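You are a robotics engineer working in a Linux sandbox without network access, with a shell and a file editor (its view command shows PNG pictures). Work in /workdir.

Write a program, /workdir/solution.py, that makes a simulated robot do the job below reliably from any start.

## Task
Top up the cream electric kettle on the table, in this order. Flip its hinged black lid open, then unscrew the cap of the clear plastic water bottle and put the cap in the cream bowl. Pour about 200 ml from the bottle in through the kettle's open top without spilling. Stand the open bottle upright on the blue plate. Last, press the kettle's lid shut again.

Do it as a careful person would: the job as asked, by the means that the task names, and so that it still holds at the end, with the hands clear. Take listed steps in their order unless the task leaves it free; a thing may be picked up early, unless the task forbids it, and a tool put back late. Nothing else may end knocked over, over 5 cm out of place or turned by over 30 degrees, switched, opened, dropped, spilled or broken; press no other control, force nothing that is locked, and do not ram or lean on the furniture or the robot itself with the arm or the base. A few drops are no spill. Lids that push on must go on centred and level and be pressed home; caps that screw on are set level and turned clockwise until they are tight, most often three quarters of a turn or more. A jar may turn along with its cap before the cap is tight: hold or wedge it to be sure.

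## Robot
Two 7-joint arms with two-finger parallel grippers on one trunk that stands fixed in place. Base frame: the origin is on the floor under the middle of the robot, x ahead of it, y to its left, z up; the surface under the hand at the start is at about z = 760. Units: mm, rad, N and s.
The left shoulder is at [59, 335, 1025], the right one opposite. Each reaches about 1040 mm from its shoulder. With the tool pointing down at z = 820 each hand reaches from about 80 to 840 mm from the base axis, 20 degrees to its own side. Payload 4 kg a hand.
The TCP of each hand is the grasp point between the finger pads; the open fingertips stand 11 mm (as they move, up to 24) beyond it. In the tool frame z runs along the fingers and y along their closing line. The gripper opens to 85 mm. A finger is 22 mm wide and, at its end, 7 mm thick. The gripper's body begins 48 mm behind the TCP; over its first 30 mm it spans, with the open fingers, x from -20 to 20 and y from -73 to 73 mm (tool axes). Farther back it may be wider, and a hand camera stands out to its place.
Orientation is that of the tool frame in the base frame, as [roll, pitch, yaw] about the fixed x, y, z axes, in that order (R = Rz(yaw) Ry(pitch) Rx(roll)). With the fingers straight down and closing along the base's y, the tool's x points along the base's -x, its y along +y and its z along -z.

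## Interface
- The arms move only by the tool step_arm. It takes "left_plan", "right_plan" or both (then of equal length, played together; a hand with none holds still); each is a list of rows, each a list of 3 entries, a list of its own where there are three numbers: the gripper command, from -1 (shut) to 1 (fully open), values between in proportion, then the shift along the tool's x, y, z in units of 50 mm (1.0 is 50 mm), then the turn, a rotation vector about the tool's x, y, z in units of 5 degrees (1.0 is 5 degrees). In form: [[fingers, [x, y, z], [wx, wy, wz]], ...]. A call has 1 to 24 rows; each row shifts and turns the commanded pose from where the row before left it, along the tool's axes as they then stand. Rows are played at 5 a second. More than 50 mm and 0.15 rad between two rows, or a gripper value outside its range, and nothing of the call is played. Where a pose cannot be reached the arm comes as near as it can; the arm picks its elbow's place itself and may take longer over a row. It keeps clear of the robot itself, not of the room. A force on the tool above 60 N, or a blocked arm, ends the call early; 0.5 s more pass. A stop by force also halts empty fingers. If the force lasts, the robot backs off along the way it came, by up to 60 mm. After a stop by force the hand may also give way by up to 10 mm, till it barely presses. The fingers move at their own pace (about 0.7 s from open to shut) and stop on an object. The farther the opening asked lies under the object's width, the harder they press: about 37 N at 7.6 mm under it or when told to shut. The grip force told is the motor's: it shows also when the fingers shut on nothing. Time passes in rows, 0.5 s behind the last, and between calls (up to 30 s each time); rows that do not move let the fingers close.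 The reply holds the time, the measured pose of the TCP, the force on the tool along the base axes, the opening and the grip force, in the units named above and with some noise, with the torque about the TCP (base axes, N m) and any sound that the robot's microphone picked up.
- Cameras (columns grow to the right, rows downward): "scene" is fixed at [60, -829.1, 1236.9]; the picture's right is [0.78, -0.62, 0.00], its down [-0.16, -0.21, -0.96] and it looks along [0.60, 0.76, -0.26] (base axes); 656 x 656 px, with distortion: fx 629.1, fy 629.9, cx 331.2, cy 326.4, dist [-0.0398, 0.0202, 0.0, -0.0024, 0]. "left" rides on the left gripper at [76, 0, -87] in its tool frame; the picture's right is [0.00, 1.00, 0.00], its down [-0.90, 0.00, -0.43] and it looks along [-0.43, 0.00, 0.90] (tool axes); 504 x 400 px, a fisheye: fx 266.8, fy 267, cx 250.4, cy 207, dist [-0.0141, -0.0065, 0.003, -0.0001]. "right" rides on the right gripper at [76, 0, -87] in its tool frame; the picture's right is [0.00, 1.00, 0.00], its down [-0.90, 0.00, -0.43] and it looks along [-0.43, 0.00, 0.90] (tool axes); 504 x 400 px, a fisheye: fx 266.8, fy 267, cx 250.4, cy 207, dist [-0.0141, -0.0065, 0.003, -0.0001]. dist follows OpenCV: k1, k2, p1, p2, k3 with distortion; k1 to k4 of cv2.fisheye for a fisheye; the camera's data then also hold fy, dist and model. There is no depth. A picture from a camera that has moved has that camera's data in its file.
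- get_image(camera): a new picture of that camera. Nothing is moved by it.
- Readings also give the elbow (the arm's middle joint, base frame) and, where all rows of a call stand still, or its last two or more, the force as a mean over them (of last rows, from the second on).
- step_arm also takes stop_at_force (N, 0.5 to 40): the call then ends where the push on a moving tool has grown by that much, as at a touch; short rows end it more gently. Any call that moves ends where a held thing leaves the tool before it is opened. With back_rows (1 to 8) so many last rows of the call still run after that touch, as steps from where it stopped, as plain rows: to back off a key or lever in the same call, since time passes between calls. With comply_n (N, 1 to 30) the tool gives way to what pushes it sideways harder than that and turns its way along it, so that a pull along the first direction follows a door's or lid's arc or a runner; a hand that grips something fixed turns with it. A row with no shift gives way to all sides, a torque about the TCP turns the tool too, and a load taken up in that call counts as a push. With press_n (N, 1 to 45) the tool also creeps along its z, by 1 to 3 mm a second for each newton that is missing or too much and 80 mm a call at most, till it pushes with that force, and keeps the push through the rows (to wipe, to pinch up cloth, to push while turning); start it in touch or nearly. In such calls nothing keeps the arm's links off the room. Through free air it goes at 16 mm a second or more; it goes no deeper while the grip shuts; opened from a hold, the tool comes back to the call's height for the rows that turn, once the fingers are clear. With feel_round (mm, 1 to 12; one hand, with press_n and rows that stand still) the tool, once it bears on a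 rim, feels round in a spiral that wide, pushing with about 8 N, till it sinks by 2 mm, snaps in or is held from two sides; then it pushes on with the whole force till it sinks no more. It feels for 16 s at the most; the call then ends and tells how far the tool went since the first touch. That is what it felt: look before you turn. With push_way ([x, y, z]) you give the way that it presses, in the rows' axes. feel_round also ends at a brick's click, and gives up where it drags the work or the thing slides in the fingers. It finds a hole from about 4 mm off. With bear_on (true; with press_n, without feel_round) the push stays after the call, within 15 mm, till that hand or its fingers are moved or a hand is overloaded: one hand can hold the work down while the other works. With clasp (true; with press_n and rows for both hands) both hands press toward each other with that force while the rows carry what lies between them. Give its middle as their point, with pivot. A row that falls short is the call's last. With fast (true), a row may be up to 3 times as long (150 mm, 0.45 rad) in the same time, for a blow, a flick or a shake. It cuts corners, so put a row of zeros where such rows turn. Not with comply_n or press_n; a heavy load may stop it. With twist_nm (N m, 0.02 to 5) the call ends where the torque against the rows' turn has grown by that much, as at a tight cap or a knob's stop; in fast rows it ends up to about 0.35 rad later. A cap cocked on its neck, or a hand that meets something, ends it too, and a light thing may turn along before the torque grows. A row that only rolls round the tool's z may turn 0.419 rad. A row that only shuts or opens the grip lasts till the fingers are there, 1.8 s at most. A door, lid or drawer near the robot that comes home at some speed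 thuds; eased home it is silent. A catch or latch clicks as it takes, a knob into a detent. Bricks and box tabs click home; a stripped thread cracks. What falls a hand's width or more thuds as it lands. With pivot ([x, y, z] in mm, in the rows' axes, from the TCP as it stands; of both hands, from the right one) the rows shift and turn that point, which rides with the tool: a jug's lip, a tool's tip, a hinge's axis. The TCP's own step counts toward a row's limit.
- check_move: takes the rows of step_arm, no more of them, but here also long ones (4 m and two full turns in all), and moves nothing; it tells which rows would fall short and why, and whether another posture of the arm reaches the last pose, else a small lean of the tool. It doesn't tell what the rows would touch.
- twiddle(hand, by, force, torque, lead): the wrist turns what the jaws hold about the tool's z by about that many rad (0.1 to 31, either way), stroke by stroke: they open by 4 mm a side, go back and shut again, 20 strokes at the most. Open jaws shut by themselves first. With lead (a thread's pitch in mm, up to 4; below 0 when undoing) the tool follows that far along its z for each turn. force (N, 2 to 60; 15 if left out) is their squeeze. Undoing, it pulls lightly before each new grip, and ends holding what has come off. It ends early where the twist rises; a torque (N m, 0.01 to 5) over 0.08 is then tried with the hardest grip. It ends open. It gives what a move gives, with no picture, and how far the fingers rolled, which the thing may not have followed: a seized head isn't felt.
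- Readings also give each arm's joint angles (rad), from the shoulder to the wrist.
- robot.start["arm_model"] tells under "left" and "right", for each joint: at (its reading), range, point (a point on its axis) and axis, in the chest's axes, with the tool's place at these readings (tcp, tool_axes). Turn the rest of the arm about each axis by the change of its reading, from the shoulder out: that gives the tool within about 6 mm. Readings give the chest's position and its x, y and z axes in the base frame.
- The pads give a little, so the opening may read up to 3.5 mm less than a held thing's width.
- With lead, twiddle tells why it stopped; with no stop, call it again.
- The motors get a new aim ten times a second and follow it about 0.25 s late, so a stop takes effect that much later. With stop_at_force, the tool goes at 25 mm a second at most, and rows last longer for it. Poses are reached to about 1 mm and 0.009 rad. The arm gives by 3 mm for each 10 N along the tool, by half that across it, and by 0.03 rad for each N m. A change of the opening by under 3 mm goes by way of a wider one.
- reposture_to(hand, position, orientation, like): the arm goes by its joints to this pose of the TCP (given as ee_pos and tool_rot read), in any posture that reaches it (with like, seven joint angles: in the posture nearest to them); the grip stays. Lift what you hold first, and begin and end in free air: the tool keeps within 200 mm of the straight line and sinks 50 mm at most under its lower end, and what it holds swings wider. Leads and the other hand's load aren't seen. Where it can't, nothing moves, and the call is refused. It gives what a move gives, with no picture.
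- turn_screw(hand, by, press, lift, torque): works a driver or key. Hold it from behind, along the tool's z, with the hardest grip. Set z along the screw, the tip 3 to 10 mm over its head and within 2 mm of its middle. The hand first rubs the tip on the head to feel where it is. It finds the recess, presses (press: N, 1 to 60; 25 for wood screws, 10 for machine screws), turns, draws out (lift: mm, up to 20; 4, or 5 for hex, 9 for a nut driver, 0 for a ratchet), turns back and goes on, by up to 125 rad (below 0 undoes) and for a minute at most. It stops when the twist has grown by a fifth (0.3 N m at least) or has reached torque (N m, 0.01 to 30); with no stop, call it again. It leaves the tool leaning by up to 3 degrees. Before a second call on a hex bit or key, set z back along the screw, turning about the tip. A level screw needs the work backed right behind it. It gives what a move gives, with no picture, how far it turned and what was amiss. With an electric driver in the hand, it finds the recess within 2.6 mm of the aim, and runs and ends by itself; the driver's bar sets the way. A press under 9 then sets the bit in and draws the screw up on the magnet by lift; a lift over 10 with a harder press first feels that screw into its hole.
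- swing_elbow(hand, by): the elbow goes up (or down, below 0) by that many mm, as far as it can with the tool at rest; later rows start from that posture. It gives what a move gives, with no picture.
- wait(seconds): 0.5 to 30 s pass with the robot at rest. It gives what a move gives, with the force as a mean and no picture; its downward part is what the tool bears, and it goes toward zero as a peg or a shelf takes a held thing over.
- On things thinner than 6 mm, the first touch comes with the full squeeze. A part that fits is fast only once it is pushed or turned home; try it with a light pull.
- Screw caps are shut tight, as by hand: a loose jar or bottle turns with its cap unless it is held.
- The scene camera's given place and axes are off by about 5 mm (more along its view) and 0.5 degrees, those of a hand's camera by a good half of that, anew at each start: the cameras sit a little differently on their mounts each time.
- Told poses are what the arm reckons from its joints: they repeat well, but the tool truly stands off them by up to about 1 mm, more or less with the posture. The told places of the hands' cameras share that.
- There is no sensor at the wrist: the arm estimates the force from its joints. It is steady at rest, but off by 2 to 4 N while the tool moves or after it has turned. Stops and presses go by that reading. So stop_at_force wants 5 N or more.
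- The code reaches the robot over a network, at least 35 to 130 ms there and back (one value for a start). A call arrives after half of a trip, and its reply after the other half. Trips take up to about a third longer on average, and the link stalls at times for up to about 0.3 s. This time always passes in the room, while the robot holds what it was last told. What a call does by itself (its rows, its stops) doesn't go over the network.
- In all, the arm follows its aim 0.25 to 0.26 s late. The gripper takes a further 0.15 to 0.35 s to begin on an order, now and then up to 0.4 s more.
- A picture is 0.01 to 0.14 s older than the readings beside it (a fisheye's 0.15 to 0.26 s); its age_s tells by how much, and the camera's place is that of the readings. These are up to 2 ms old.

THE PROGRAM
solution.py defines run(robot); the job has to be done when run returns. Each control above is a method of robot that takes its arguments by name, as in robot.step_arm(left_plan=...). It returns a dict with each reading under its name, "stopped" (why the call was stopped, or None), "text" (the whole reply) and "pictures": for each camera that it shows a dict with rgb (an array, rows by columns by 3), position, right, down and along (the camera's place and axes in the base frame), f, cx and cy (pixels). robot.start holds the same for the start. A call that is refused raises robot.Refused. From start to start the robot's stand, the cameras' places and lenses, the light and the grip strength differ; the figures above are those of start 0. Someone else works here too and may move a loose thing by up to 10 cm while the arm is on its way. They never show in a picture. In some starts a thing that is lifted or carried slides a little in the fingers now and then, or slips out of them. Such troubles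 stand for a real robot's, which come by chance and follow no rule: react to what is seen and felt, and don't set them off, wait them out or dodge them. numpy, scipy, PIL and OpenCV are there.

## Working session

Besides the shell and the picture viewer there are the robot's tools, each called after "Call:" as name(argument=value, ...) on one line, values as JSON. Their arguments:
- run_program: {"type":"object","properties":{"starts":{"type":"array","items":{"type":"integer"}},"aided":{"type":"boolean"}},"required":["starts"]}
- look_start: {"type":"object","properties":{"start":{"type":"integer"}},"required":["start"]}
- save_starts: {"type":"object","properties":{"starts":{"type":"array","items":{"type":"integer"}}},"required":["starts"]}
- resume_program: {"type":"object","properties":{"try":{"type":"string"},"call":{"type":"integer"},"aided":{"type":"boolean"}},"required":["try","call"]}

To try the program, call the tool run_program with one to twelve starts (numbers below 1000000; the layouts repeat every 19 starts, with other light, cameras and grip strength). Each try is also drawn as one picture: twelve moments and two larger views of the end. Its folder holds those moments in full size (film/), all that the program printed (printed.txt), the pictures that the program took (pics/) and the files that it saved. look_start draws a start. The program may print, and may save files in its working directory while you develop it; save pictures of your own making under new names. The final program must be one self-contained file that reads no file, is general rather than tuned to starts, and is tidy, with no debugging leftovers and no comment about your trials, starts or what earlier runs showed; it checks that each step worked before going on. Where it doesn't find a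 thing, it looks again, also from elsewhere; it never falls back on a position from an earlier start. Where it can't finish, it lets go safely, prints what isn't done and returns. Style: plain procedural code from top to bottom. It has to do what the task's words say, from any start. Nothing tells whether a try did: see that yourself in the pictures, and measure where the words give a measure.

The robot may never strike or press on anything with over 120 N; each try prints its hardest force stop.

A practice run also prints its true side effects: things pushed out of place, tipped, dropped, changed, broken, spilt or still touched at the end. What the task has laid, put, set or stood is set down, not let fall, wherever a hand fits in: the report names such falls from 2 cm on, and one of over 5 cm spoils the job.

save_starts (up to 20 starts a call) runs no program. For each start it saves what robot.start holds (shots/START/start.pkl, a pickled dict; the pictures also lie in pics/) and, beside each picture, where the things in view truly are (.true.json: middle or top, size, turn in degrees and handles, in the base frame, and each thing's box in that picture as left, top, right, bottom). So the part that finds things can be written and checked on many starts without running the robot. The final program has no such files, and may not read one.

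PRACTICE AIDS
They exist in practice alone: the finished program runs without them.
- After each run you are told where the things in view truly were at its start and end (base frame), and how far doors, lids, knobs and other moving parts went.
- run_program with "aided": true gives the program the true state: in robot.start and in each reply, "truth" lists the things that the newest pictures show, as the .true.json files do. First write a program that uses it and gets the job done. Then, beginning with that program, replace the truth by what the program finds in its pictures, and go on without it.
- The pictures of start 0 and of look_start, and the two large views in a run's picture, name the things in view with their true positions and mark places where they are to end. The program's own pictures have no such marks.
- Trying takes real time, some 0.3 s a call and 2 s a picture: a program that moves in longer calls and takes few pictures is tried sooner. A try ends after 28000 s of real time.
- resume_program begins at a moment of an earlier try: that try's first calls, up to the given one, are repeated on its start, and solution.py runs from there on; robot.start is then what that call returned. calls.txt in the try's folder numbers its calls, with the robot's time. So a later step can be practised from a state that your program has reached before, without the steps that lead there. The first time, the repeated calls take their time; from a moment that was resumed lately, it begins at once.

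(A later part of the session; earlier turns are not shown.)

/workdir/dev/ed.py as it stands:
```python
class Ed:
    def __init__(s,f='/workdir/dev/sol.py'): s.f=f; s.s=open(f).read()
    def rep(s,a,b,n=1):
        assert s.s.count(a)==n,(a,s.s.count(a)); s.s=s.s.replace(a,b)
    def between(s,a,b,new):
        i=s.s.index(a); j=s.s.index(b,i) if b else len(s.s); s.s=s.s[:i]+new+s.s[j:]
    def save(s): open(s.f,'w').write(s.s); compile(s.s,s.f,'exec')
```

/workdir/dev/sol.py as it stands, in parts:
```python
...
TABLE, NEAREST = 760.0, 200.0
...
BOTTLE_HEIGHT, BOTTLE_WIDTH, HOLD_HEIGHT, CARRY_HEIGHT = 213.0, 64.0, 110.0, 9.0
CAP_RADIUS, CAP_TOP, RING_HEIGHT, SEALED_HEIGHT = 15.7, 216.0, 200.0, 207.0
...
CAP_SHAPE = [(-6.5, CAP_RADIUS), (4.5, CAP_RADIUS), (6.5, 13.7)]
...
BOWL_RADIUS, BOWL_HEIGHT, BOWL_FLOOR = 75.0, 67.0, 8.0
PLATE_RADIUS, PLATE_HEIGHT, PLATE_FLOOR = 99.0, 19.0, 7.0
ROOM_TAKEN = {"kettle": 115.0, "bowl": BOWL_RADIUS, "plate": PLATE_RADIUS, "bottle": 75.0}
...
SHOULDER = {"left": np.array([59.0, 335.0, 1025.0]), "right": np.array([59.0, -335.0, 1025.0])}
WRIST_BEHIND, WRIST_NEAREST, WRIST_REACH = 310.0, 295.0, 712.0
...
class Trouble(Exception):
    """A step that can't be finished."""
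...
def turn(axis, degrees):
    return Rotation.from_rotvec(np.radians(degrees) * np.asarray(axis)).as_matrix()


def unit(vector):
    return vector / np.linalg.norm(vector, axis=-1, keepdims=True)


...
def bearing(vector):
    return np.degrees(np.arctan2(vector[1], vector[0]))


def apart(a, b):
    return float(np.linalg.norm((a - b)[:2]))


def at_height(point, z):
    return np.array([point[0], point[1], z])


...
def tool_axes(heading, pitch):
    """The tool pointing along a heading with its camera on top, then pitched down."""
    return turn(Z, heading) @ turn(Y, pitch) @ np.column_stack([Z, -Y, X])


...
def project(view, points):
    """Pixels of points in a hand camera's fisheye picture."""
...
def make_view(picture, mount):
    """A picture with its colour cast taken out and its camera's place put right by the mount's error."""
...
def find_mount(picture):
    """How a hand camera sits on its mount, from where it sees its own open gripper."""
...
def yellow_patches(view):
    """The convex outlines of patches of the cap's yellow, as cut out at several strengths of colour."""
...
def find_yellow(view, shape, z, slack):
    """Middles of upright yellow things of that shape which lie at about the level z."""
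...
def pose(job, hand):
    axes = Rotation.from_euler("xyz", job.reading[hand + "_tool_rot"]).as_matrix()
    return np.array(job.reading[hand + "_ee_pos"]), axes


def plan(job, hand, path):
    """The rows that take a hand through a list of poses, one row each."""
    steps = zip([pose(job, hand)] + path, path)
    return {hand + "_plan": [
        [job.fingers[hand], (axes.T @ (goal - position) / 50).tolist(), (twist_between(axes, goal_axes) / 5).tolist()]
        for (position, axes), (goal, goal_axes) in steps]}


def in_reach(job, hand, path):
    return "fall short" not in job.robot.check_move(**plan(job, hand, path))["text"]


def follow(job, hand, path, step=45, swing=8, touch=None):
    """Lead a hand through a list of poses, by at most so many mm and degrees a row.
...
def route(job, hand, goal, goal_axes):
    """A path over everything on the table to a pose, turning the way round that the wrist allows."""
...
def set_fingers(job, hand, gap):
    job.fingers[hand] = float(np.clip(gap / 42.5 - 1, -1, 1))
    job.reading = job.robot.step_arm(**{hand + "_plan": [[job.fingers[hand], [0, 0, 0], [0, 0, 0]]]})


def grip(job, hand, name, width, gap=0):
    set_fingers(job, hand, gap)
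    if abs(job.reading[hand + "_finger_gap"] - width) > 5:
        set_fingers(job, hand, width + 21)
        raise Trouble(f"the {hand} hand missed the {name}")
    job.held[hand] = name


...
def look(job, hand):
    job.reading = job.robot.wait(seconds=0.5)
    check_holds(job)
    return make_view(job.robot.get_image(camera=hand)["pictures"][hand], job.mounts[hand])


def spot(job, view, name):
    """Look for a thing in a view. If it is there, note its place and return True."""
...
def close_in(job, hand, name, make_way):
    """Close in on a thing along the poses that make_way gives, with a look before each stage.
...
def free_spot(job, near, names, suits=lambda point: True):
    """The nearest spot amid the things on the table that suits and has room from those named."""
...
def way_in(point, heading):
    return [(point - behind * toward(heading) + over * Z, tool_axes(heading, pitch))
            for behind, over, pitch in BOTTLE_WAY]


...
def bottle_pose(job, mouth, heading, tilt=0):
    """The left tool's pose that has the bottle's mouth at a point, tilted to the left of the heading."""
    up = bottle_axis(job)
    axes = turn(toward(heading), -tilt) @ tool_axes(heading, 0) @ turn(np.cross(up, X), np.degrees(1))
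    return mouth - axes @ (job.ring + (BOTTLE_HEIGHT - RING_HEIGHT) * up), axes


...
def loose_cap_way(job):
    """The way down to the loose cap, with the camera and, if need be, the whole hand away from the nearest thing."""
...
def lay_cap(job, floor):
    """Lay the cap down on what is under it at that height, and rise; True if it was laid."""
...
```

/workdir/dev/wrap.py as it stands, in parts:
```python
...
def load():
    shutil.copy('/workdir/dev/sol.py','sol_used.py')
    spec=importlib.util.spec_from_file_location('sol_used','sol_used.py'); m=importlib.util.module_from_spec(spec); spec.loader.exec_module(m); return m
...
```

```bash
cd /workdir/dev; cat > /tmp/e.py <<'EOF'
import sys; sys.path.insert(0,'/workdir/dev')
from ed import Ed
e=Ed()
e.rep('''ROOM_TAKEN = {"kettle": 115.0, "bowl": BOWL_RADIUS, "plate": PLATE_RADIUS, "bottle": 75.0}
''','''# The room that each thing takes up: radius at its foot, radius at its top, and height.
BULK = {"kettle": (90, 115, 310), "bowl": (45, BOWL_RADIUS, BOWL_HEIGHT),
        "plate": (65, PLATE_RADIUS, PLATE_HEIGHT), "bottle": (33, 33, CAP_TOP)}
''')
e.rep('''WRIST_BEHIND, WRIST_NEAREST, WRIST_REACH = 310.0, 295.0, 712.0
ACROSS_REACH = 935.0
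''','''UPPER_ARM, FOREARM, WRIST_BEHIND = 421.0, 314.0, 310.0
WRIST_CRAMPED, WRIST_NEAREST, WRIST_REACH, WRIST_BEND, LEVEL_REACH = 262.0, 295.0, 712.0, 113.0, 935.0
# Balls that enclose the half-open gripper, its camera and the wrist: place in the tool frame, and radius.
HAND_BALLS = np.array([[0, 28, 12, 11], [0, -28, 12, 11], [0, 37, -15, 14], [0, -37, -15, 14], [0, 48, -48, 20],
                       [0, -48, -48, 20], [0, 0, -62, 24], [76, 0, -87, 34], [0, 0, -125, 48], [0, 0, -200, 48]])
''')
e.rep("np.linalg.norm(way) - ACROSS_REACH","np.linalg.norm(way) - LEVEL_REACH")
e.rep('''LOOKOUT_HEIGHT, LOOKOUT_PITCH = TABLE + 440, 103.0
''','')
e.rep('''            "right": [(430, -350, 165), (480, -130, 175), (430, -480, 145), (560, -300, 165)]}
''','''            "right": [(430, -350, 165), (480, -130, 175), (430, -480, 145), (560, -300, 165)]}
LOOKOUT_HEIGHT, LOOKOUT_PITCH = TABLE + 440, 103.0
SURVEYED = {"left": ("kettle",), "right": ("bowl", "plate", "bottle")}
''')
e.rep('''def circle(centre''','''def cramped(hand, position, axes):
    """Whether a pose folds the arm so far that its elbow would have to swing out sideways."""
    wrist = position - WRIST_BEHIND * axes[:, 2] - SHOULDER[hand]
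    span = np.linalg.norm(wrist)
    dip = np.arccos(np.clip((span ** 2 + FOREARM ** 2 - UPPER_ARM ** 2) / (2 * span * FOREARM), -1, 1))
    forearm = turn(unit(np.cross(Z, wrist)), np.degrees(dip)) @ unit(wrist)
    return span < WRIST_CRAMPED or forearm @ axes[:, 2] < np.cos(np.radians(WRIST_BEND))


def circle(centre''')
e.rep('''    return "fall short" not in job.robot.check_move(**plan(job, hand, path))["text"]
''','''    return (not any(cramped(hand, position, axes) for position, axes in path[1:])
            and "fall short" not in job.robot.check_move(**plan(job, hand, path))["text"])
''')
e.rep('''    found = find_yellow(view, CAP_SHAPE, TABLE + 10, 2)
''','''    found = find_yellow(view, CAP_SHAPE, TABLE + 9, 0.3)
''')
e.rep('''                follow(job, hand, [(position + at_height(job.places[name] - planned, 0), axes)], 20, 5)
''','''                if follow(job, hand, [(position + at_height(job.places[name] - planned, 0), axes)], 10, 3, touch=15):
                    raise Trouble(f"something is in the way to the {name}")
''')
e.rep('''    for hand, names in (("left", ("kettle",)), ("right", ("bowl", "plate", "bottle"))):
''','''    for hand, names in SURVEYED.items():
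''')
e.rep('''    return min(apart(point, job.places[name]) - ROOM_TAKEN[name] for name in names)
''','''    return min(apart(point, job.places[name]) - BULK[name][1] for name in names)


def hand_room(job, position, axes, names):
    """The free space between a hand in that pose and the nearest of these things."""
    balls, gaps = position + HAND_BALLS[:, :3] @ axes.T, []
    for name in names:
        (foot, top, height), offsets = BULK[name], balls - at_height(job.places[name], TABLE)
        aside = np.linalg.norm(offsets[:, :2], axis=1) - np.interp(offsets[:, 2], [0, height], [foot, top])
        gaps.append(np.maximum(aside, offsets[:, 2] - height) - HAND_BALLS[:, 3])
    return np.min(gaps)
''')
e.rep('''place = free_spot(job, job.places["bowl"], ROOM_TAKEN)''','''place = free_spot(job, job.places["bowl"], BULK, lambda point: apart(point, job.places["bottle"]) > 150)''')
e.rep('''        view = look(job, "right")
        for name in ("bowl", "plate", "bottle"):
            spot(job, view, name)
''','''        for hand, names in SURVEYED.items():
            view = look(job, hand)
            for name in names:
                spot(job, view, name)
''')
e.rep('''        if in_reach(job, "left", path + [bottle_pose(job, goal + BOTTLE_HEIGHT * Z, heading)]):
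''','''        if in_reach(job, "left", path + way_in(goal + HOLD_HEIGHT * Z, heading)[:0:-1]):
''')
e.between('def loose_cap_way(job):','def lay_cap(','''def loose_cap_way(job):
    """The way down to the loose cap, with the hand turned and leaned to keep clear of the things around."""
    cap = job.places["cap"]
    around = [name for name in BULK if apart(cap, job.places[name]) > BULK[name][0]]
    choices = []
    for heading in bearing(cap - SHOULDER["right"]) + np.arange(150, -160, -15):
        for pitch in (90, 100, 110, 120):
            axes = tool_axes(heading, pitch)
            room = hand_room(job, cap - CAP_GRIP * axes[:, 2], axes, around)
            if room > 2:
                choices.append((0.4 * pitch - min(room, 20), axes))
    for _, axes in sorted(choices, key=lambda choice: choice[0]):
        way = [(cap - back * axes[:, 2], axes) for back in (220, 130, 85)]
        if in_reach(job, "right", route(job, "right", *way[0]) + way[1:]):
            return way
    raise Trouble("the cap lies where the hand can't get at it")


def pick_up_cap(job):
    set_fingers(job, "right", 50)
    close_in(job, "right", "cap", loose_cap_way)
    position, axes = pose(job, "right")
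    goal = job.places["cap"] - CAP_GRIP * axes[:, 2]
    try:
        follow(job, "right", [(goal, axes)], 4, touch=6)
        if np.linalg.norm(pose(job, "right")[0] - goal) > 10:
            raise Trouble("something is in the way to the cap")
        grip(job, "right", "cap", 2 * CAP_RADIUS)
    finally:
        follow(job, "right", [(position - 100 * axes[:, 2], axes)], 15)


''')
e.rep('''CAP_RADIUS, CAP_TOP, RING_HEIGHT, SEALED_HEIGHT = 15.7, 216.0, 200.0, 207.0''','''CAP_RADIUS, CAP_TOP, CAP_GRIP, RING_HEIGHT, SEALED_HEIGHT = 15.7, 216.0, 17.0, 200.0, 207.0''')
e.save()
EOF
python3 /tmp/e.py; cd ..; python3 dev/ev.py cap 'runs/01[678]*' | tail -40 | cut -c1-160
```

```text
miss ('017_start0/v085_r', 'pick_up_cap/close_in/search', np.float64(1.0), None)
miss ('017_start0/v088_r', 'put_cap_in_bowl/cap_in_bowl/search', np.float64(1.0), None)
miss ('017_start0/v090_r', 'put_cap_in_bowl/cap_in_bowl/search', np.float64(1.0), None)
miss ('017_start0/v092_r', 'put_cap_in_bowl/cap_in_bowl/search', np.float64(1.0), None)
miss ('017_start0/v095_r', 'put_cap_in_bowl/cap_in_bowl/search', np.float64(1.0), None)
miss ('017_start0/v098_r', 'put_cap_in_bowl/cap_in_bowl/search', np.float64(1.0), None)
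miss ('017_start0/v101_r', 'put_cap_in_bowl/cap_in_bowl/search', np.float64(1.0), None)
WRONG ('017_start3/v099_l', 'hold_bottle/close_in/search', np.float64(1.0), array([ -0.3, -10.1]))
WRONG ('017_start5/v007_r', 'survey', 0, array([168.4, 171.9]))
WRONG ('018_start0/v068_r', 'put_cap_in_bowl/cap_in_bowl/search', 0, array([   9.2, -145.1]))
WRONG ('018_start0/v070_r', 'put_cap_in_bowl/cap_in_bowl/search', 0, array([   9.1, -145.3]))
miss ('018_start0/v089_r', 'put_cap_in_bowl/cap_in_bowl/search', np.float64(1.0), None)
miss ('018_start0/v091_r', 'put_cap_in_bowl/cap_in_bowl/search', np.float64(1.0), None)
miss ('018_start0/v093_r', 'put_cap_in_bowl/cap_in_bowl/search', np.float64(1.0), None)
WRONG ('018_start0/v096_r', 'put_cap_in_bowl/cap_in_bowl/search', np.float64(1.0), array([17.,  0.]))
WRONG ('018_start10/v070_r', 'put_cap_in_bowl/cap_in_bowl/search', 0, array([ 122.5, -200.2]))
WRONG ('018_start10/v072_r', 'put_cap_in_bowl/cap_in_bowl/search', 0, array([ 122.5, -200.1]))
WRONG ('018_start10/v118_l', 'pour/hold_bottle/close_in', np.float64(1.0), array([ -1.4, -10.5]))
WRONG ('018_start2/v078_r', 'put_cap_in_bowl/cap_in_bowl/search', 0, array([57.2,  6.6]))
miss ('018_start2/v154_r', 'put_cap_in_bowl/cap_in_bowl/search', np.float64(1.0), None)
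miss ('018_start2/v156_r', 'put_cap_in_bowl/cap_in_bowl/search', np.float64(1.0), None)
miss ('018_start2/v158_r', 'put_cap_in_bowl/cap_in_bowl/search', np.float64(1.0), None)
miss ('018_start2/v161_r', 'put_cap_in_bowl/cap_in_bowl/search', np.float64(1.0), None)
WRONG ('018_start4/v069_r', 'put_cap_in_bowl/cap_in_bowl/search', 0, array([-23.5, -83.4]))
WRONG ('018_start4/v071_r', 'put_cap_in_bowl/cap_in_bowl/search', 0, array([-23.7, -83.3]))
miss ('018_start4/v090_r', 'put_cap_in_bowl/pick_up_cap/close_in', np.float64(1.0), None)
miss ('018_start4/v101_r', 'put_cap_in_bowl/pick_up_cap/close_in', np.float64(1.0), None)
miss ('018_start4/v113_r', 'put_cap_in_bowl/pick_up_cap/close_in', np.float64(1.0), None)
miss ('018_start4/v124_r', 'put_cap_in_bowl/pick_up_cap/close_in', np.float64(1.0), None)
miss ('018_start4/v135_r', 'put_cap_in_bowl/pick_up_cap/close_in', np.float64(1.0), None)
miss ('018_start4/v157_r', 'put_cap_in_bowl/pick_up_cap/close_in', np.float64(1.0), None)
miss ('018_start4/v168_r', 'put_cap_in_bowl/pick_up_cap/close_in', np.float64(1.0), None)
miss ('018_start4/v180_r', 'put_cap_in_bowl/pick_up_cap/close_in', np.float64(1.0), None)
miss ('018_start4/v191_r', 'put_cap_in_bowl/pick_up_cap/close_in', np.float64(1.0), None)
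miss ('018_start4/v202_r', 'put_cap_in_bowl/pick_up_cap/close_in', np.float64(1.0), None)
miss ('018_start4/v213_r', 'put_cap_in_bowl/pick_up_cap/close_in', np.float64(1.0), None)
WRONG ('018_start5/v007_r', 'survey', 0, array([167.4, 172.4]))
WRONG ('018_start5/v023_r', 'unscrew_cap/hold_bottle', 0, array([167.6, 173.4]))
WRONG ('018_start5/v137_l', 'pour/hold_bottle/close_in', np.float64(0.9166666666666666), array([ -1.7, -14.3]))
WRONG ('018_start7/v129_l', 'swing_lid/close_in/search', np.float64(1.0), array([ -1.8, -11.5]))
```

```bash
cd /workdir; cat > dev/t13.py <<'EOF'
import sys; sys.path.insert(0,'/workdir/dev')
from sol import *; import pickle
from PIL import Image
def L(f): return pickle.load(open(f,'rb'))
ims=[]
for a in sys.argv[1:]:
    d,n=a.split('/'); s=L('runs/'+d+'/start.pkl'); h='left' if n.endswith('l') else 'right'; p=L('runs/%s.pkl'%a)
    v=make_view(p['pic'],find_mount(s['pictures'][h])); im=p['pic']['rgb'].copy()
    for hull in yellow_patches(v): cv2.polylines(im,[hull],True,(255,0,0),1)
    f=find_yellow(v,CAP_SHAPE,TABLE+9,0.3); print(a,np.round(f),[t['centre'] for t in p['truth'] if t['name']=='lid'])
    for c in f: cv2.circle(im,tuple(int(x) for x in project(v,c)),18,(0,255,0),1)
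    ims.append(im)
while len(ims)%3: ims.append(ims[0]*0)
Image.fromarray(np.vstack([np.hstack(ims[i:i+3]) for i in range(0,len(ims),3)])).save('pics/z.png')
EOF
python3 dev/t13.py 017_start5/v007_r 018_start2/v154_r 018_start2/v089_r 018_start4/v090_r 018_start4/v079_r 017_start0/v070_r
```

```text
017_start5/v007_r [[758. 102. 769.]] [[590.0, -70.0, 970.0]]
018_start2/v154_r [] []
018_start2/v089_r [] [[643.0, -62.0, 766.0]]
018_start4/v090_r [] [[518.0, -154.0, 766.0]]
018_start4/v079_r [[ 519. -155.  769.]] [[518.0, -154.0, 766.0]]
017_start0/v070_r [] [[512.0, -232.0, 766.0]]
```

View /workdir/pics/z.png

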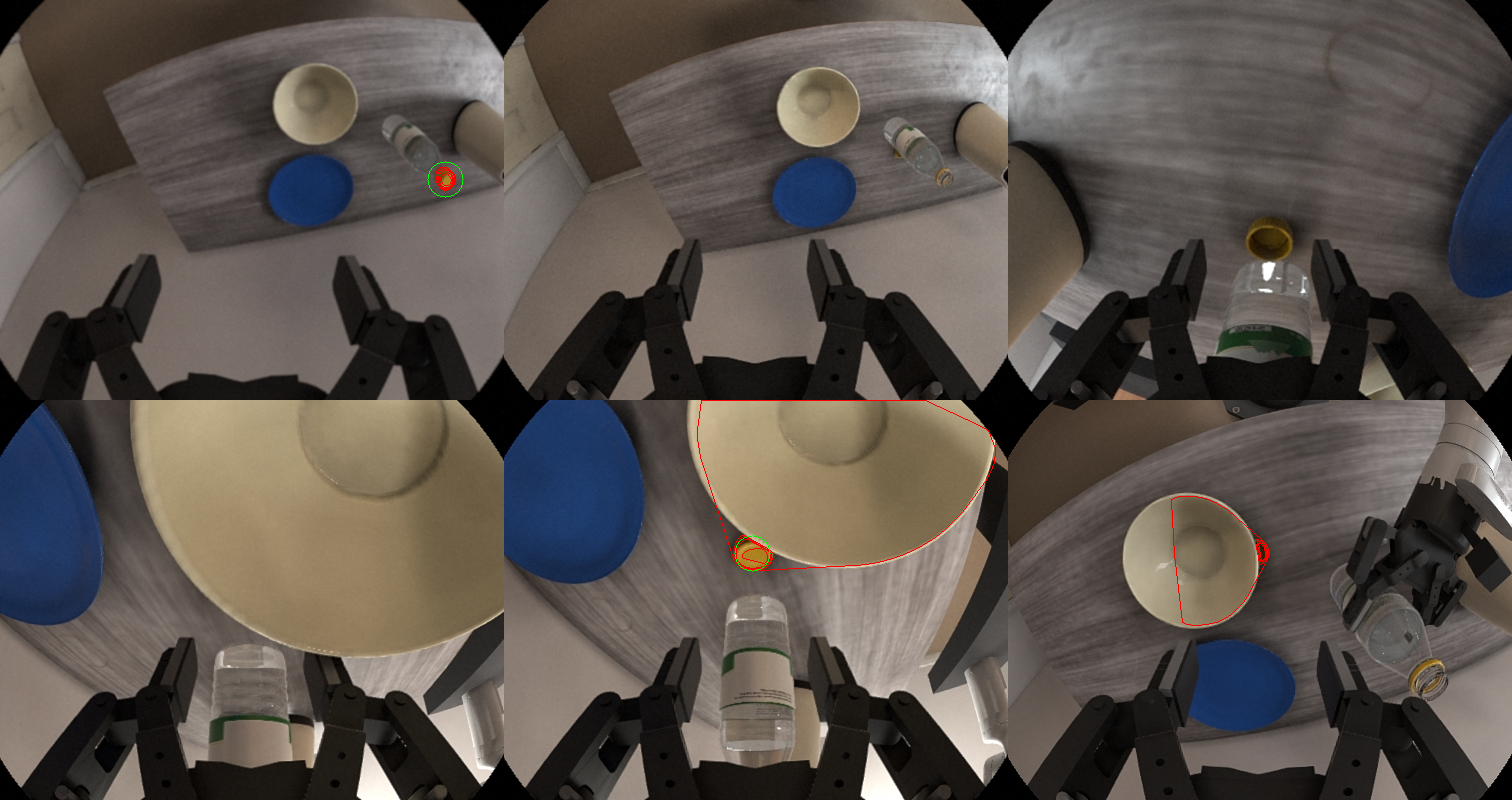

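```bash
cd /workdir; cat > solution.py <<'EOF'
import sys; sys.path.insert(0,'/workdir/dev')
import scen
def run(robot): scen.run(robot,{0:('drop_cap',(-60,-30)),3:('move_bottle',(-100,0)),6:('put_cap',(540,-205)),9:('move_kettle',(-70,-60),'unscrew_cap'),
 1:('move_bottle',(-100,0)),4:('drop_cap',(-20,-90)),7:('move_kettle',(-100,0)),10:('move_bottle',(-70,70)),
 2:('drop_cap',(8,0)),5:('drop_cap',(-50,-120)),8:('move_kettle',(0,-95)),11:('move_bowl',(-60,80))})
EOF
```

```text
(no output)
```

Call:
run_program(starts=[0,1,2,3,4,5,6,7,8,9,10,11], aided=true)

```text
start 0: the program ran to its end; ended at 308 s after 165 calls; force stops 0; side effects: spare water/cap is still touched; picture: runs/019_start0/film.png
truly, at the start (base frame, mm): electric kettle lid middle [619.0, 134.0, 959.0], turned to -0.0 degrees (shut 0.0, open 82.0); water bottle middle [590.0, -120.0, 866.0], turned 90.0 degrees; electric kettle middle [620.0, 162.0, 858.0], turned 90.0 degrees; side plate middle [710.0, -330.0, 770.0], turned 90.0 degrees; lid middle [590.0, -120.0, 970.0], turned 90.0 degrees; cereal bowl middle [490.0, -300.0, 794.0], turned 90.0 degrees
truly, at the end (base frame, mm): electric kettle lid middle [619.0, 184.0, 1016.0], turned to 82.0 degrees (shut 0.0, open 82.0); water bottle middle [590.0, -120.0, 866.0], turned 90.0 degrees; electric kettle middle [620.0, 162.0, 858.0], turned 90.0 degrees; side plate middle [710.0, -330.0, 770.0], turned 90.0 degrees; lid middle [456.0, -43.0, 937.0], turned 100.0 degrees; cereal bowl middle [490.0, -300.0, 794.0], turned 90.0 degrees
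truly, parts that move: electric kettle lid turns from 0 (shut) to 82 (open) degrees: -0 at the start, -0 to 82 on the way, 82 at the end; electric kettle switch turns from 0 (shut) to 14 (open) degrees: -0 at the start, -0 to -0 on the way, 0 at the end
SCENARIO ('drop_cap', (-60, -30))
Trouble: the cap has left the right hand
Trouble: the cap is not in the bowl
Trouble: the cap is not in the bowl
Not done: put the cap in the bowl; pour the water; stand the bottle on the plate; press the lid shut; clear the hands
real 305 s

start 1: the program ran to its end; ended at 209 s after 118 calls; force stops 0; side effects: spare water is still touched; picture: runs/019_start1/film.png
truly, at the start (base frame, mm): electric kettle lid middle [569.0, 183.0, 959.0], turned to -0.0 degrees (shut 0.0, open 82.0); water bottle middle [540.0, -70.0, 866.0], turned 90.0 degrees; electric kettle middle [570.0, 211.0, 858.0], turned 90.0 degrees; side plate middle [660.0, -280.0, 770.0], turned 90.0 degrees; lid middle [540.0, -70.0, 970.0], turned 90.0 degrees; cereal bowl middle [440.0, -250.0, 794.0], turned 90.0 degrees
truly, at the end (base frame, mm): electric kettle lid middle [570.0, 233.0, 1016.0], turned to 82.0 degrees (shut 0.0, open 82.0); water bottle middle [576.0, 20.0, 884.0], turned 162.0 degrees; electric kettle middle [570.0, 211.0, 858.0], turned 90.0 degrees; side plate middle [660.0, -280.0, 770.0], turned 90.0 degrees; cereal bowl middle [440.0, -250.0, 794.0], turned 90.0 degrees; lid middle [439.0, -250.0, 774.0], turned -4.0 degrees; mug middle [640.0, 463.0, 807.0], turned 90.0 degrees
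truly, parts that move: electric kettle lid turns from 0 (shut) to 82 (open) degrees: -0 at the start, -0 to 82 on the way, 82 at the end; electric kettle switch turns from 0 (shut) to 14 (open) degrees: -0 at the start, -0 to -0 on the way, 0 at the end
SCENARIO ('move_bottle', (-100, 0))
Trouble: the left hand did not get through: stopped in row 18 (left hand): the arm was blocked (upper arm on something outside); the commanded pose is now the measured one
Trouble: the left hand did not get through: stopped in row 3 (left hand): the arm was blocked (upper arm on something outside); the commanded pose is now the measured one
Trouble: the left hand did not get through: stopped in row 3 (left hand): the arm was blocked (upper arm on something outside); the commanded pose is now the measured one
Trouble: the left hand did not get through: stopped in row 4 (left hand): the arm was blocked (upper arm on something outside); the commanded pose is now the measured one
Not done: pour the water; stand the bottle on the plate; press the lid shut; clear the hands
real 220 s

start 2: the program ran to its end; ended at 331 s after 182 calls; force stops 0; side effects: none; picture: runs/019_start2/film.png
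truly, at the start (base frame, mm): electric kettle lid middle [619.0, 183.0, 959.0], turned to -0.0 degrees (shut 0.0, open 82.0); water bottle middle [590.0, -70.0, 866.0], turned 90.0 degrees; electric kettle middle [620.0, 211.0, 858.0], turned 90.0 degrees; side plate middle [710.0, -280.0, 770.0], turned 90.0 degrees; lid middle [590.0, -70.0, 970.0], turned 90.0 degrees; cereal bowl middle [490.0, -250.0, 794.0], turned 90.0 degrees
truly, at the end (base frame, mm): electric kettle lid middle [618.0, 184.0, 959.0], turned to -0.0 degrees (shut 0.0, open 82.0); water bottle middle [708.0, -282.0, 873.0], turned 84.0 degrees; electric kettle middle [618.0, 212.0, 858.0], turned 89.0 degrees; side plate middle [710.0, -280.0, 770.0], turned 90.0 degrees; cereal bowl middle [490.0, -250.0, 794.0], turned 90.0 degrees; lid middle [488.0, -251.0, 774.0], turned 60.0 degrees
truly, parts that move: electric kettle lid turns from 0 (shut) to 82 (open) degrees: -0 at the start, -0 to 82 on the way, -0 at the end; electric kettle switch turns from 0 (shut) to 14 (open) degrees: -0 at the start, -0 to -0 on the way, 0 at the end
SCENARIO ('drop_cap', (8, 0))
Trouble: the cap has left the right hand
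Poured about 200 ml.
The kettle is topped up.
real 324 s

start 3: the program ran to its end; ended at 281 s after 155 calls; force stops 0; side effects: none; picture: runs/019_start3/film.png
truly, at the start (base frame, mm): electric kettle lid middle [619.0, 134.0, 959.0], turned to -0.0 degrees (shut 0.0, open 82.0); water bottle middle [590.0, -120.0, 866.0], turned 90.0 degrees; electric kettle middle [620.0, 162.0, 858.0], turned 90.0 degrees; side plate middle [710.0, -330.0, 770.0], turned 90.0 degrees; lid middle [590.0, -120.0, 970.0], turned 90.0 degrees; cereal bowl middle [490.0, -300.0, 794.0], turned 90.0 degrees
truly, at the end (base frame, mm): electric kettle lid middle [620.0, 135.0, 959.0], turned to -0.0 degrees (shut 0.0, open 82.0); water bottle middle [708.0, -332.0, 873.0], turned 86.0 degrees; electric kettle middle [621.0, 163.0, 858.0], turned 89.0 degrees; side plate middle [710.0, -330.0, 770.0], turned 90.0 degrees; cereal bowl middle [490.0, -300.0, 794.0], turned 90.0 degrees; lid middle [489.0, -300.0, 774.0], turned -31.0 degrees
truly, parts that move: electric kettle lid turns from 0 (shut) to 82 (open) degrees: -0 at the start, -0 to 82 on the way, -0 at the end; electric kettle switch turns from 0 (shut) to 14 (open) degrees: -0 at the start, -0 to -0 on the way, 0 at the end
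SCENARIO ('move_bottle', (-100, 0))
Poured about 201 ml.
The kettle is topped up.
real 304 s

start 4: the program ran to its end; ended at 342 s after 183 calls; force stops 0; side effects: none; picture: runs/019_start4/film.png
truly, at the start (base frame, mm): electric kettle lid middle [569.0, 183.0, 959.0], turned to -0.0 degrees (shut 0.0, open 82.0); water bottle middle [540.0, -70.0, 866.0], turned 90.0 degrees; electric kettle middle [570.0, 211.0, 858.0], turned 90.0 degrees; side plate middle [660.0, -280.0, 770.0], turned 90.0 degrees; lid middle [540.0, -70.0, 970.0], turned 90.0 degrees; cereal bowl middle [440.0, -250.0, 794.0], turned 90.0 degrees
truly, at the end (base frame, mm): electric kettle lid middle [568.0, 184.0, 959.0], turned to -0.0 degrees (shut 0.0, open 82.0); water bottle middle [654.0, -281.0, 873.0], turned 85.0 degrees; electric kettle middle [569.0, 212.0, 858.0], turned 90.0 degrees; side plate middle [660.0, -280.0, 770.0], turned 90.0 degrees; cereal bowl middle [440.0, -250.0, 794.0], turned 90.0 degrees; lid middle [440.0, -251.0, 774.0], turned -44.0 degrees; electric kettle switch middle [665.0, 236.0, 782.0], turned to 0.0 degrees (shut 0.0, open 14.0)
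truly, parts that move: electric kettle lid turns from 0 (shut) to 82 (open) degrees: -0 at the start, -0 to 82 on the way, -0 at the end; electric kettle switch turns from 0 (shut) to 14 (open) degrees: -0 at the start, -0 to -0 on the way, 0 at the end
SCENARIO ('drop_cap', (-20, -90))
Trouble: the cap has left the right hand
Poured about 199 ml.
The kettle is topped up.
real 335 s

start 5: the program ran to its end; ended at 340 s after 183 calls; force stops 0; side effects: none; picture: runs/019_start5/film.png
truly, at the start (base frame, mm): electric kettle lid middle [619.0, 183.0, 959.0], turned to -0.0 degrees (shut 0.0, open 82.0); water bottle middle [590.0, -70.0, 866.0], turned 90.0 degrees; electric kettle middle [620.0, 211.0, 858.0], turned 90.0 degrees; side plate middle [710.0, -280.0, 770.0], turned 90.0 degrees; lid middle [590.0, -70.0, 970.0], turned 90.0 degrees; cereal bowl middle [490.0, -250.0, 794.0], turned 90.0 degrees
truly, at the end (base frame, mm): electric kettle lid middle [620.0, 184.0, 959.0], turned to -0.0 degrees (shut 0.0, open 82.0); water bottle middle [704.0, -283.0, 873.0], turned 79.0 degrees; electric kettle middle [621.0, 212.0, 858.0], turned 89.0 degrees; side plate middle [710.0, -280.0, 770.0], turned 90.0 degrees; cereal bowl middle [490.0, -250.0, 794.0], turned 90.0 degrees; lid middle [489.0, -251.0, 774.0], turned -121.0 degrees
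truly, parts that move: electric kettle lid turns from 0 (shut) to 82 (open) degrees: -0 at the start, -0 to 82 on the way, -0 at the end; electric kettle switch turns from 0 (shut) to 14 (open) degrees: -0 at the start, -0 to -0 on the way, 0 at the end
SCENARIO ('drop_cap', (-50, -120))
Trouble: the cap has left the right hand
Poured about 201 ml.
The kettle is topped up.
real 342 s

start 6: the program ran to its end; ended at 246 s after 133 calls; force stops 0; side effects: none; picture: runs/019_start6/film.png
truly, at the start (base frame, mm): electric kettle lid middle [619.0, 133.0, 959.0], turned to -0.0 degrees (shut 0.0, open 82.0); water bottle middle [590.0, -120.0, 866.0], turned 90.0 degrees; electric kettle middle [620.0, 161.0, 858.0], turned 90.0 degrees; side plate middle [710.0, -330.0, 770.0], turned 90.0 degrees; lid middle [590.0, -120.0, 970.0], turned 90.0 degrees
truly, at the end (base frame, mm): electric kettle lid middle [619.0, 134.0, 959.0], turned to -0.0 degrees (shut 0.0, open 82.0); water bottle middle [708.0, -331.0, 873.0], turned 89.0 degrees; electric kettle middle [620.0, 162.0, 858.0], turned 90.0 degrees; side plate middle [710.0, -330.0, 770.0], turned 90.0 degrees; cereal bowl middle [490.0, -300.0, 794.0], turned 90.0 degrees; lid middle [489.0, -300.0, 774.0], turned -26.0 degrees
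truly, parts that move: electric kettle lid turns from 0 (shut) to 82 (open) degrees: -0 at the start, -0 to 82 on the way, -0 at the end; electric kettle switch turns from 0 (shut) to 14 (open) degrees: -0 at the start, -0 to -0 on the way, 0 at the end
SCENARIO ('put_cap', (540, -205))
Poured about 201 ml.
The kettle is topped up.
real 284 s

start 7: the program ran to its end; ended at 269 s after 152 calls; force stops 0; side effects: kettle was pushed out of place; picture: runs/019_start7/film.png
truly, at the start (base frame, mm): electric kettle lid middle [569.0, 183.0, 959.0], turned to -0.0 degrees (shut 0.0, open 82.0); water bottle middle [540.0, -70.0, 866.0], turned 90.0 degrees; electric kettle middle [570.0, 211.0, 858.0], turned 90.0 degrees; side plate middle [660.0, -280.0, 770.0], turned 90.0 degrees; lid middle [540.0, -70.0, 970.0], turned 90.0 degrees; cereal bowl middle [440.0, -250.0, 794.0], turned 90.0 degrees
truly, at the end (base frame, mm): electric kettle lid middle [472.0, 187.0, 959.0], turned to -0.0 degrees (shut 0.0, open 82.0); water bottle middle [655.0, -281.0, 873.0], turned 75.0 degrees; electric kettle middle [473.0, 215.0, 858.0], turned 91.0 degrees; side plate middle [660.0, -280.0, 770.0], turned 90.0 degrees; electric kettle switch middle [569.0, 240.0, 782.0], turned to 0.0 degrees (shut 0.0, open 14.0); cereal bowl middle [440.0, -250.0, 794.0], turned 90.0 degrees; lid middle [438.0, -250.0, 774.0], turned -18.0 degrees
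truly, parts that move: electric kettle lid turns from 0 (shut) to 82 (open) degrees: -0 at the start, -0 to 82 on the way, -0 at the end; electric kettle switch turns from 0 (shut) to 14 (open) degrees: -0 at the start, -0 to -0 on the way, 0 at the end
SCENARIO ('move_kettle', (-100, 0))
Poured about 200 ml.
The kettle is topped up.
real 290 s

start 8: the program ran to its end; ended at 278 s after 148 calls; force stops 0; side effects: kettle was pushed out of place; picture: runs/019_start8/film.png
truly, at the start (base frame, mm): electric kettle lid middle [619.0, 183.0, 959.0], turned to -0.0 degrees (shut 0.0, open 82.0); water bottle middle [590.0, -70.0, 866.0], turned 90.0 degrees; electric kettle middle [620.0, 211.0, 858.0], turned 90.0 degrees; side plate middle [710.0, -280.0, 770.0], turned 90.0 degrees; lid middle [590.0, -70.0, 970.0], turned 90.0 degrees; cereal bowl middle [490.0, -250.0, 794.0], turned 90.0 degrees
truly, at the end (base frame, mm): electric kettle lid middle [613.0, 93.0, 959.0], turned to -0.0 degrees (shut 0.0, open 82.0); water bottle middle [707.0, -281.0, 873.0], turned 26.0 degrees; electric kettle middle [615.0, 121.0, 858.0], turned 88.0 degrees; side plate middle [710.0, -280.0, 770.0], turned 90.0 degrees; cereal bowl middle [490.0, -250.0, 794.0], turned 90.0 degrees; lid middle [487.0, -249.0, 774.0], turned -19.0 degrees
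truly, parts that move: electric kettle lid turns from 0 (shut) to 82 (open) degrees: -0 at the start, -0 to 82 on the way, -0 at the end; electric kettle switch turns from 0 (shut) to 14 (open) degrees: -0 at the start, -0 to -0 on the way, 0 at the end
SCENARIO ('move_kettle', (0, -95))
Poured about 197 ml.
The kettle is topped up.
real 315 s

start 9: the program ran to its end; ended at 247 s after 137 calls; force stops 0; side effects: kettle was pushed out of place; picture: runs/019_start9/film.png
truly, at the start (base frame, mm): electric kettle lid middle [619.0, 134.0, 959.0], turned to -0.0 degrees (shut 0.0, open 82.0); water bottle middle [590.0, -120.0, 866.0], turned 90.0 degrees; electric kettle middle [620.0, 162.0, 858.0], turned 90.0 degrees; side plate middle [710.0, -330.0, 770.0], turned 90.0 degrees; lid middle [590.0, -120.0, 970.0], turned 90.0 degrees; cereal bowl middle [490.0, -300.0, 794.0], turned 90.0 degrees
truly, at the end (base frame, mm): electric kettle lid middle [555.0, 78.0, 959.0], turned to -0.0 degrees (shut 0.0, open 82.0); water bottle middle [705.0, -331.0, 873.0], turned 59.0 degrees; electric kettle middle [556.0, 106.0, 858.0], turned 91.0 degrees; side plate middle [710.0, -330.0, 770.0], turned 90.0 degrees; cereal bowl middle [490.0, -300.0, 794.0], turned 90.0 degrees; lid middle [488.0, -300.0, 774.0], turned -25.0 degrees; electric kettle switch middle [652.0, 132.0, 782.0], turned to 0.0 degrees (shut 0.0, open 14.0)
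truly, parts that move: electric kettle lid turns from 0 (shut) to 82 (open) degrees: -0 at the start, -0 to 82 on the way, -0 at the end; electric kettle switch turns from 0 (shut) to 14 (open) degrees: -0 at the start, -0 to -0 on the way, 0 at the end
SCENARIO ('move_kettle', (-70, -60), 'unscrew_cap')
Poured about 199 ml.
The kettle is topped up.
real 288 s

start 10: the program ran to its end; ended at 259 s after 155 calls; force stops 0; side effects: none; picture: runs/019_start10/film.png
truly, at the start (base frame, mm): electric kettle lid middle [569.0, 183.0, 959.0], turned to -0.0 degrees (shut 0.0, open 82.0); water bottle middle [540.0, -70.0, 866.0], turned 90.0 degrees; electric kettle middle [570.0, 211.0, 858.0], turned 90.0 degrees; side plate middle [660.0, -280.0, 770.0], turned 90.0 degrees; lid middle [540.0, -70.0, 970.0], turned 90.0 degrees; cereal bowl middle [440.0, -250.0, 794.0], turned 90.0 degrees
truly, at the end (base frame, mm): electric kettle lid middle [569.0, 184.0, 959.0], turned to -0.0 degrees (shut 0.0, open 82.0); water bottle middle [656.0, -281.0, 873.0], turned 79.0 degrees; electric kettle middle [569.0, 212.0, 858.0], turned 90.0 degrees; side plate middle [660.0, -280.0, 770.0], turned 90.0 degrees; cereal bowl middle [440.0, -250.0, 794.0], turned 90.0 degrees; lid middle [439.0, -251.0, 774.0], turned 9.0 degrees; electric kettle switch middle [666.0, 237.0, 782.0], turned to 0.0 degrees (shut 0.0, open 14.0)
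truly, parts that move: electric kettle lid turns from 0 (shut) to 82 (open) degrees: -0 at the start, -0 to 82 on the way, -0 at the end; electric kettle switch turns from 0 (shut) to 14 (open) degrees: -0 at the start, -0 to -0 on the way, 0 at the end
SCENARIO ('move_bottle', (-70, 70))
Poured about 200 ml.
The kettle is topped up.
real 295 s

start 11: the program ran to its end; ended at 250 s after 139 calls; force stops 0; side effects: bowl cream was pushed out of place; picture: runs/019_start11/film.png
truly, at the start (base frame, mm): electric kettle lid middle [619.0, 183.0, 959.0], turned to -0.0 degrees (shut 0.0, open 82.0); water bottle middle [590.0, -70.0, 866.0], turned 90.0 degrees; electric kettle middle [620.0, 211.0, 858.0], turned 90.0 degrees; side plate middle [710.0, -280.0, 770.0], turned 90.0 degrees; lid middle [590.0, -70.0, 970.0], turned 90.0 degrees; cereal bowl middle [490.0, -250.0, 794.0], turned 90.0 degrees
truly, at the end (base frame, mm): electric kettle lid middle [620.0, 185.0, 959.0], turned to -0.0 degrees (shut 0.0, open 82.0); water bottle middle [705.0, -280.0, 873.0], turned 84.0 degrees; electric kettle middle [621.0, 213.0, 858.0], turned 89.0 degrees; side plate middle [710.0, -280.0, 770.0], turned 90.0 degrees; cereal bowl middle [435.0, -179.0, 794.0], turned 91.0 degrees
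truly, parts that move: electric kettle lid turns from 0 (shut) to 82 (open) degrees: -0 at the start, -0 to 82 on the way, -0 at the end; electric kettle switch turns from 0 (shut) to 14 (open) degrees: -0 at the start, -0 to -0 on the way, 0 at the end
SCENARIO ('move_bowl', (-60, 80))
Trouble: the right hand did not get through: out of reach
Poured about 200 ml.
The kettle is topped up.
real 287 s
```

```bash
cd /workdir; F='s/ F \[[^]]*\]//'; echo == 0; sed -n '/STAGED/,$p' runs/019_start0/log.txt | grep "TRUTH\|spot\|lay_cap\|lower\|attempt\|grip\|put_cap_down" | sed "$F; s/ el .*q \[[^]]*\]//" | cut -c1-150 | sed -n '1,34p;$p'; echo ...;  tail -22 runs/019_start0/log.txt | sed "$F; s/ el .*q \[[^]]*\]//" | cut -c1-150; echo == 1; sed -n '/STAGED/,$p' runs/019_start1/log.txt | grep " L \|TRUTH moved \(water\|elec\)\|attempt.*False" | sed "$F" | cut -c1-190 | head -18; echo == 11; grep -B3 "attempt.*False" runs/019_start11/log.txt | cut -c1-300
```

```text
== 0
       attempt put_cap_in_bowl False
       attempt draw_back True
       spot bowl [ 489.8 -302.5  760. ] 
       spot cap NOT FOUND 
       spot cap NOT FOUND 
      TRUTH moved lid [590.0, -120.0, 1018.0] -> [497.0, -222.0, 766.0] yaw 37.0 tilt 0 now None
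       spot cap [ 496.1 -223.2  769. ] 
       spot cap [ 496.4 -220.8  769. ] 
       spot cap [ 496.2 -220.2  769. ] 
88 t=163.5 pick_up_cap/grip/set_fingers R 1 p [ 494.2 -211.3  786. ] gap 31.6  
      TRUTH moved lid [497.0, -222.0, 766.0] -> [490.0, -303.0, 997.0] yaw 84.0 tilt 30 now None
       spot bowl [ 489.9 -301.9  760. ] 
      TRUTH moved lid [490.0, -303.0, 997.0] -> [491.0, -302.0, 898.0] yaw 84.0 tilt 30 now None
       spot bowl [ 489.1 -301.3  760. ] 
97 t=184.1 put_cap_in_bowl/lay_cap/lower R 5 p [ 488.9 -301.2  803.7] gap 31.6  
98 t=185.2 put_cap_in_bowl/lay_cap/lower R 10 p [ 488.6 -301.2  803.7] gap 31.6 stopped in row 3 (right hand): the force on the tool changed by as muc
99 t=186.4 put_cap_in_bowl/lay_cap/lower R 10 p [ 488.7 -301.2  803.7] gap 31.6 stopped in row 3 (right hand): the force on the tool changed by as muc
100 t=188.5 put_cap_in_bowl/lay_cap R 7 p [ 489.4 -301.1  960.4] gap 31.6  
      TRUTH moved lid [491.0, -302.0, 898.0] -> [488.0, -301.0, 997.0] yaw 84.0 tilt 30 now None
       spot bowl [ 489.4 -301.6  760. ] 
      TRUTH moved lid [488.0, -301.0, 997.0] -> [490.0, -301.0, 898.0] yaw 84.0 tilt 30 now None
       spot bowl [ 489.1 -301.   760. ] 
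108 t=203.8 put_cap_in_bowl/lay_cap/lower R 5 p [ 489.7 -301.2  803.6] gap 31.6  
109 t=204.9 put_cap_in_bowl/lay_cap/lower R 10 p [ 489.6 -301.2  803.6] gap 31.6 stopped in row 3 (right hand): the force on the tool changed by as mu
110 t=206.1 put_cap_in_bowl/lay_cap/lower R 10 p [ 489.6 -301.1  803.6] gap 31.6 stopped in row 3 (right hand): the force on the tool changed by as mu
111 t=208.0 put_cap_in_bowl/lay_cap R 7 p [ 489.4 -300.6  960.4] gap 31.6  
      TRUTH moved lid [490.0, -301.0, 898.0] -> [490.0, -301.0, 997.0] yaw 84.0 tilt 30 now None
       spot bowl [ 489.4 -301.6  760. ] 
      TRUTH moved lid [490.0, -301.0, 997.0] -> [490.0, -302.0, 898.0] yaw 84.0 tilt 30 now None
       spot bowl [ 489.4 -300.8  760. ] 
119 t=223.5 put_cap_in_bowl/lay_cap/lower R 5 p [ 488.7 -299.8  803.8] gap 31.6  
120 t=224.5 put_cap_in_bowl/lay_cap/lower R 10 p [ 489.  -299.7  803.6] gap 31.6 stopped in row 2 (right hand): the force on the tool changed by as mu
121 t=225.6 put_cap_in_bowl/lay_cap/lower R 10 p [ 488.9 -299.8  803.6] gap 31.6 stopped in row 3 (right hand): the force on the tool changed by as mu
122 t=227.8 put_cap_in_bowl/lay_cap R 7 p [ 488.7 -300.1  960.1] gap 31.6  
       attempt draw_back True
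...
      TRUTH moved lid [490.0, -301.0, 998.0] -> [489.0, -302.0, 897.0] yaw 84.0 tilt 30 now None
       spot bowl [ 489.3 -300.9  760. ] 
152 t=280.5 put_cap_in_bowl/close_in R 6 p [ 489.7 -300.7  859.2] gap 31.6  
153 t=283.4 put_cap_in_bowl/lay_cap/lower R 5 p [ 489.7 -300.9  803.8] gap 31.6  
154 t=284.5 put_cap_in_bowl/lay_cap/lower R 10 p [ 489.6 -300.9  803.8] gap 31.6 stopped in row 2 (right hand): the force on the tool changed by as mu
155 t=285.6 put_cap_in_bowl/lay_cap/lower R 10 p [ 489.6 -300.9  803.8] gap 31.6 stopped in row 3 (right hand): the force on the tool changed by as mu
156 t=287.6 put_cap_in_bowl/lay_cap R 7 p [ 489.  -301.   959.9] gap 31.6  
       attempt put_cap_in_bowl False
157 t=288.4 draw_back/release/set_fingers L 1 p [ 540.3  230.2 1199.8] gap 85.2  
       attempt draw_back True
158 t=291.8 put_cap_down R 13 p [ 454.5  -43.3 1019.4] gap 31.6  
159 t=298.7 put_cap_down R 7 p [455.3 -43.4 859.6] gap 31.6  
160 t=301.9 put_cap_down/lay_cap/lower R 6 p [455.  -43.8 795.9] gap 31.6  
161 t=303.0 put_cap_down/lay_cap/lower R 10 p [455.4 -43.5 795.9] gap 31.6 stopped in row 3 (right hand): the force on the tool changed by as much as 
162 t=304.1 put_cap_down/lay_cap/lower R 10 p [455.2 -43.5 795.9] gap 31.6 stopped in row 3 (right hand): the force on the tool changed by as much as 
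163 t=306.1 put_cap_down/lay_cap R 7 p [455.8 -43.  960.3] gap 31.6  
       attempt put_cap_down True
164 t=306.9 draw_back/release/set_fingers L 1 p [ 540.3  230.2 1199.8] gap 85.2  
       attempt draw_back True
       attempt put_bottle_down True
165 t=307.7 draw_back/release/set_fingers L 1 p [ 540.3  230.2 1199.8] gap 85.2  
       attempt draw_back True
== 1
      TRUTH moved water bottle [540.0, -70.0, 866.0] -> [437.0, -69.0, 866.0] yaw 104.0 tilt 0 now None
55 t=87.9 unscrew_cap/hold_bottle/set_fingers L 1 p [ 648.1   -5.2 1139.8] gap 85.2 el [ 205  303 1419] q [ 0.2  0.4 -0.4  1.9 -0.2 -0.5  0.3]  
57 t=91.1 unscrew_cap/hold_bottle/close_in L 10 p [ 394.2   31.4 1040.5] gap 85.2 el [ 193  498 1387] q [-0.9  0.5 -1.4  2.4  0.9 -0.3 -0.1]  
60 t=96.8 unscrew_cap/hold_bottle/close_in L 10 p [406.6   5.4 944.4] gap 85.2 el [ 285  410 1371] q [-0.3  0.6 -0.8  2.4  0.6 -0.6  0.3]  
63 t=101.1 unscrew_cap/hold_bottle/close_in L 7 p [414.7 -13.5 884.3] gap 85.2 el [ 385  378 1287] q [-0.1  0.9 -0.6  2.5  0.6 -0.9  0.5]  
66 t=104.6 unscrew_cap/hold_bottle/close_in L 9 p [423.9 -36.5 870.1] gap 85.2 el [ 470  405 1085] q [-0.2  1.4 -0.6  2.3  1.  -1.3  0.8]  
69 t=107.8 unscrew_cap/hold_bottle/close_in L 4 p [438.8 -70.2 870.5] gap 85.2 el [ 473  377 1090] q [-0.1  1.4 -0.6  2.3  0.9 -1.3  0.7]  
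70 t=109.9 grip_bottle/grip/set_fingers L 1 p [438.6 -70.1 870.7] gap 62.5 el [ 473  376 1089] q [-0.1  1.4 -0.6  2.3  0.9 -1.3  0.7]  
103 t=177.4 pour/come_to_kettle L 19 p [561.4  25.2 892.2] gap 62.5 el [432 319 828] q [ 0.1  2.1 -1.4  2.1  0.6 -2.   1.8] stopped in row 18 (left hand): the arm was blocked (upper arm on s
       attempt pour False
      TRUTH moved water bottle [437.0, -69.0, 866.0] -> [560.0, 24.0, 889.0] yaw 163.0 tilt 2 now None
109 t=189.6 pour/come_to_kettle L 4 p [569.4  26.5 895.7] gap 62.5 el [432 322 827] q [ 0.1  2.1 -1.5  2.1  0.6 -2.   1.8] stopped in row 3 (left hand): the arm was blocked (upper arm on som
       attempt pour False
      TRUTH moved water bottle [560.0, 24.0, 889.0] -> [569.0, 26.0, 891.0] yaw 164.0 tilt 2 now None
115 t=202.0 pour/come_to_kettle L 4 p [578.6  32.3 898.7] gap 62.5 el [432 324 827] q [ 0.   2.1 -1.5  2.1  0.6 -2.   1.8] stopped in row 3 (left hand): the arm was blocked (upper arm on som
       attempt pour False
118 t=208.6 put_bottle_down/move_bottle/carry_over L 19 p [577.4  20.5 888.7] gap 62.5 el [432 330 827] q [ 0.   2.1 -1.4  2.1  0.6 -2.   1.8] stopped in row 4 (left hand): the arm was block
       attempt put_bottle_down False
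== 11
12 t=27.7  R 15 p [ 433.4 -244.4  814.3] F [ 2.4 -6.5 14.4] gap 18.5 el [ 283 -350 1381] q [-0.1  0.6 -0.4  2.   0.4  0.6  2.6]  
13 t=29.7 set_fingers R 1 p [ 434.3 -244.6  816.9] F [-1.6  0.6 -0.1] gap 40.1 el [ 280 -359 1382] q [-0.1  0.6 -0.4  2.   0.3  0.6  2.6]  ["right hand out of reach, approached as far as the arm can: row 1 (row 1: the arm can't take that pose from this posture; short by 0.0 mm and 0.052 rad)"]
14 t=32.3  R 10 p [ 423.5 -239.  1002.9] F [-1.3  0.8 -2.2] gap 40.1 el [ 158 -359 1433] q [-0.2  0.3 -0.6  1.8  0.1  1.2  2.7]  
       attempt open_lid False
```

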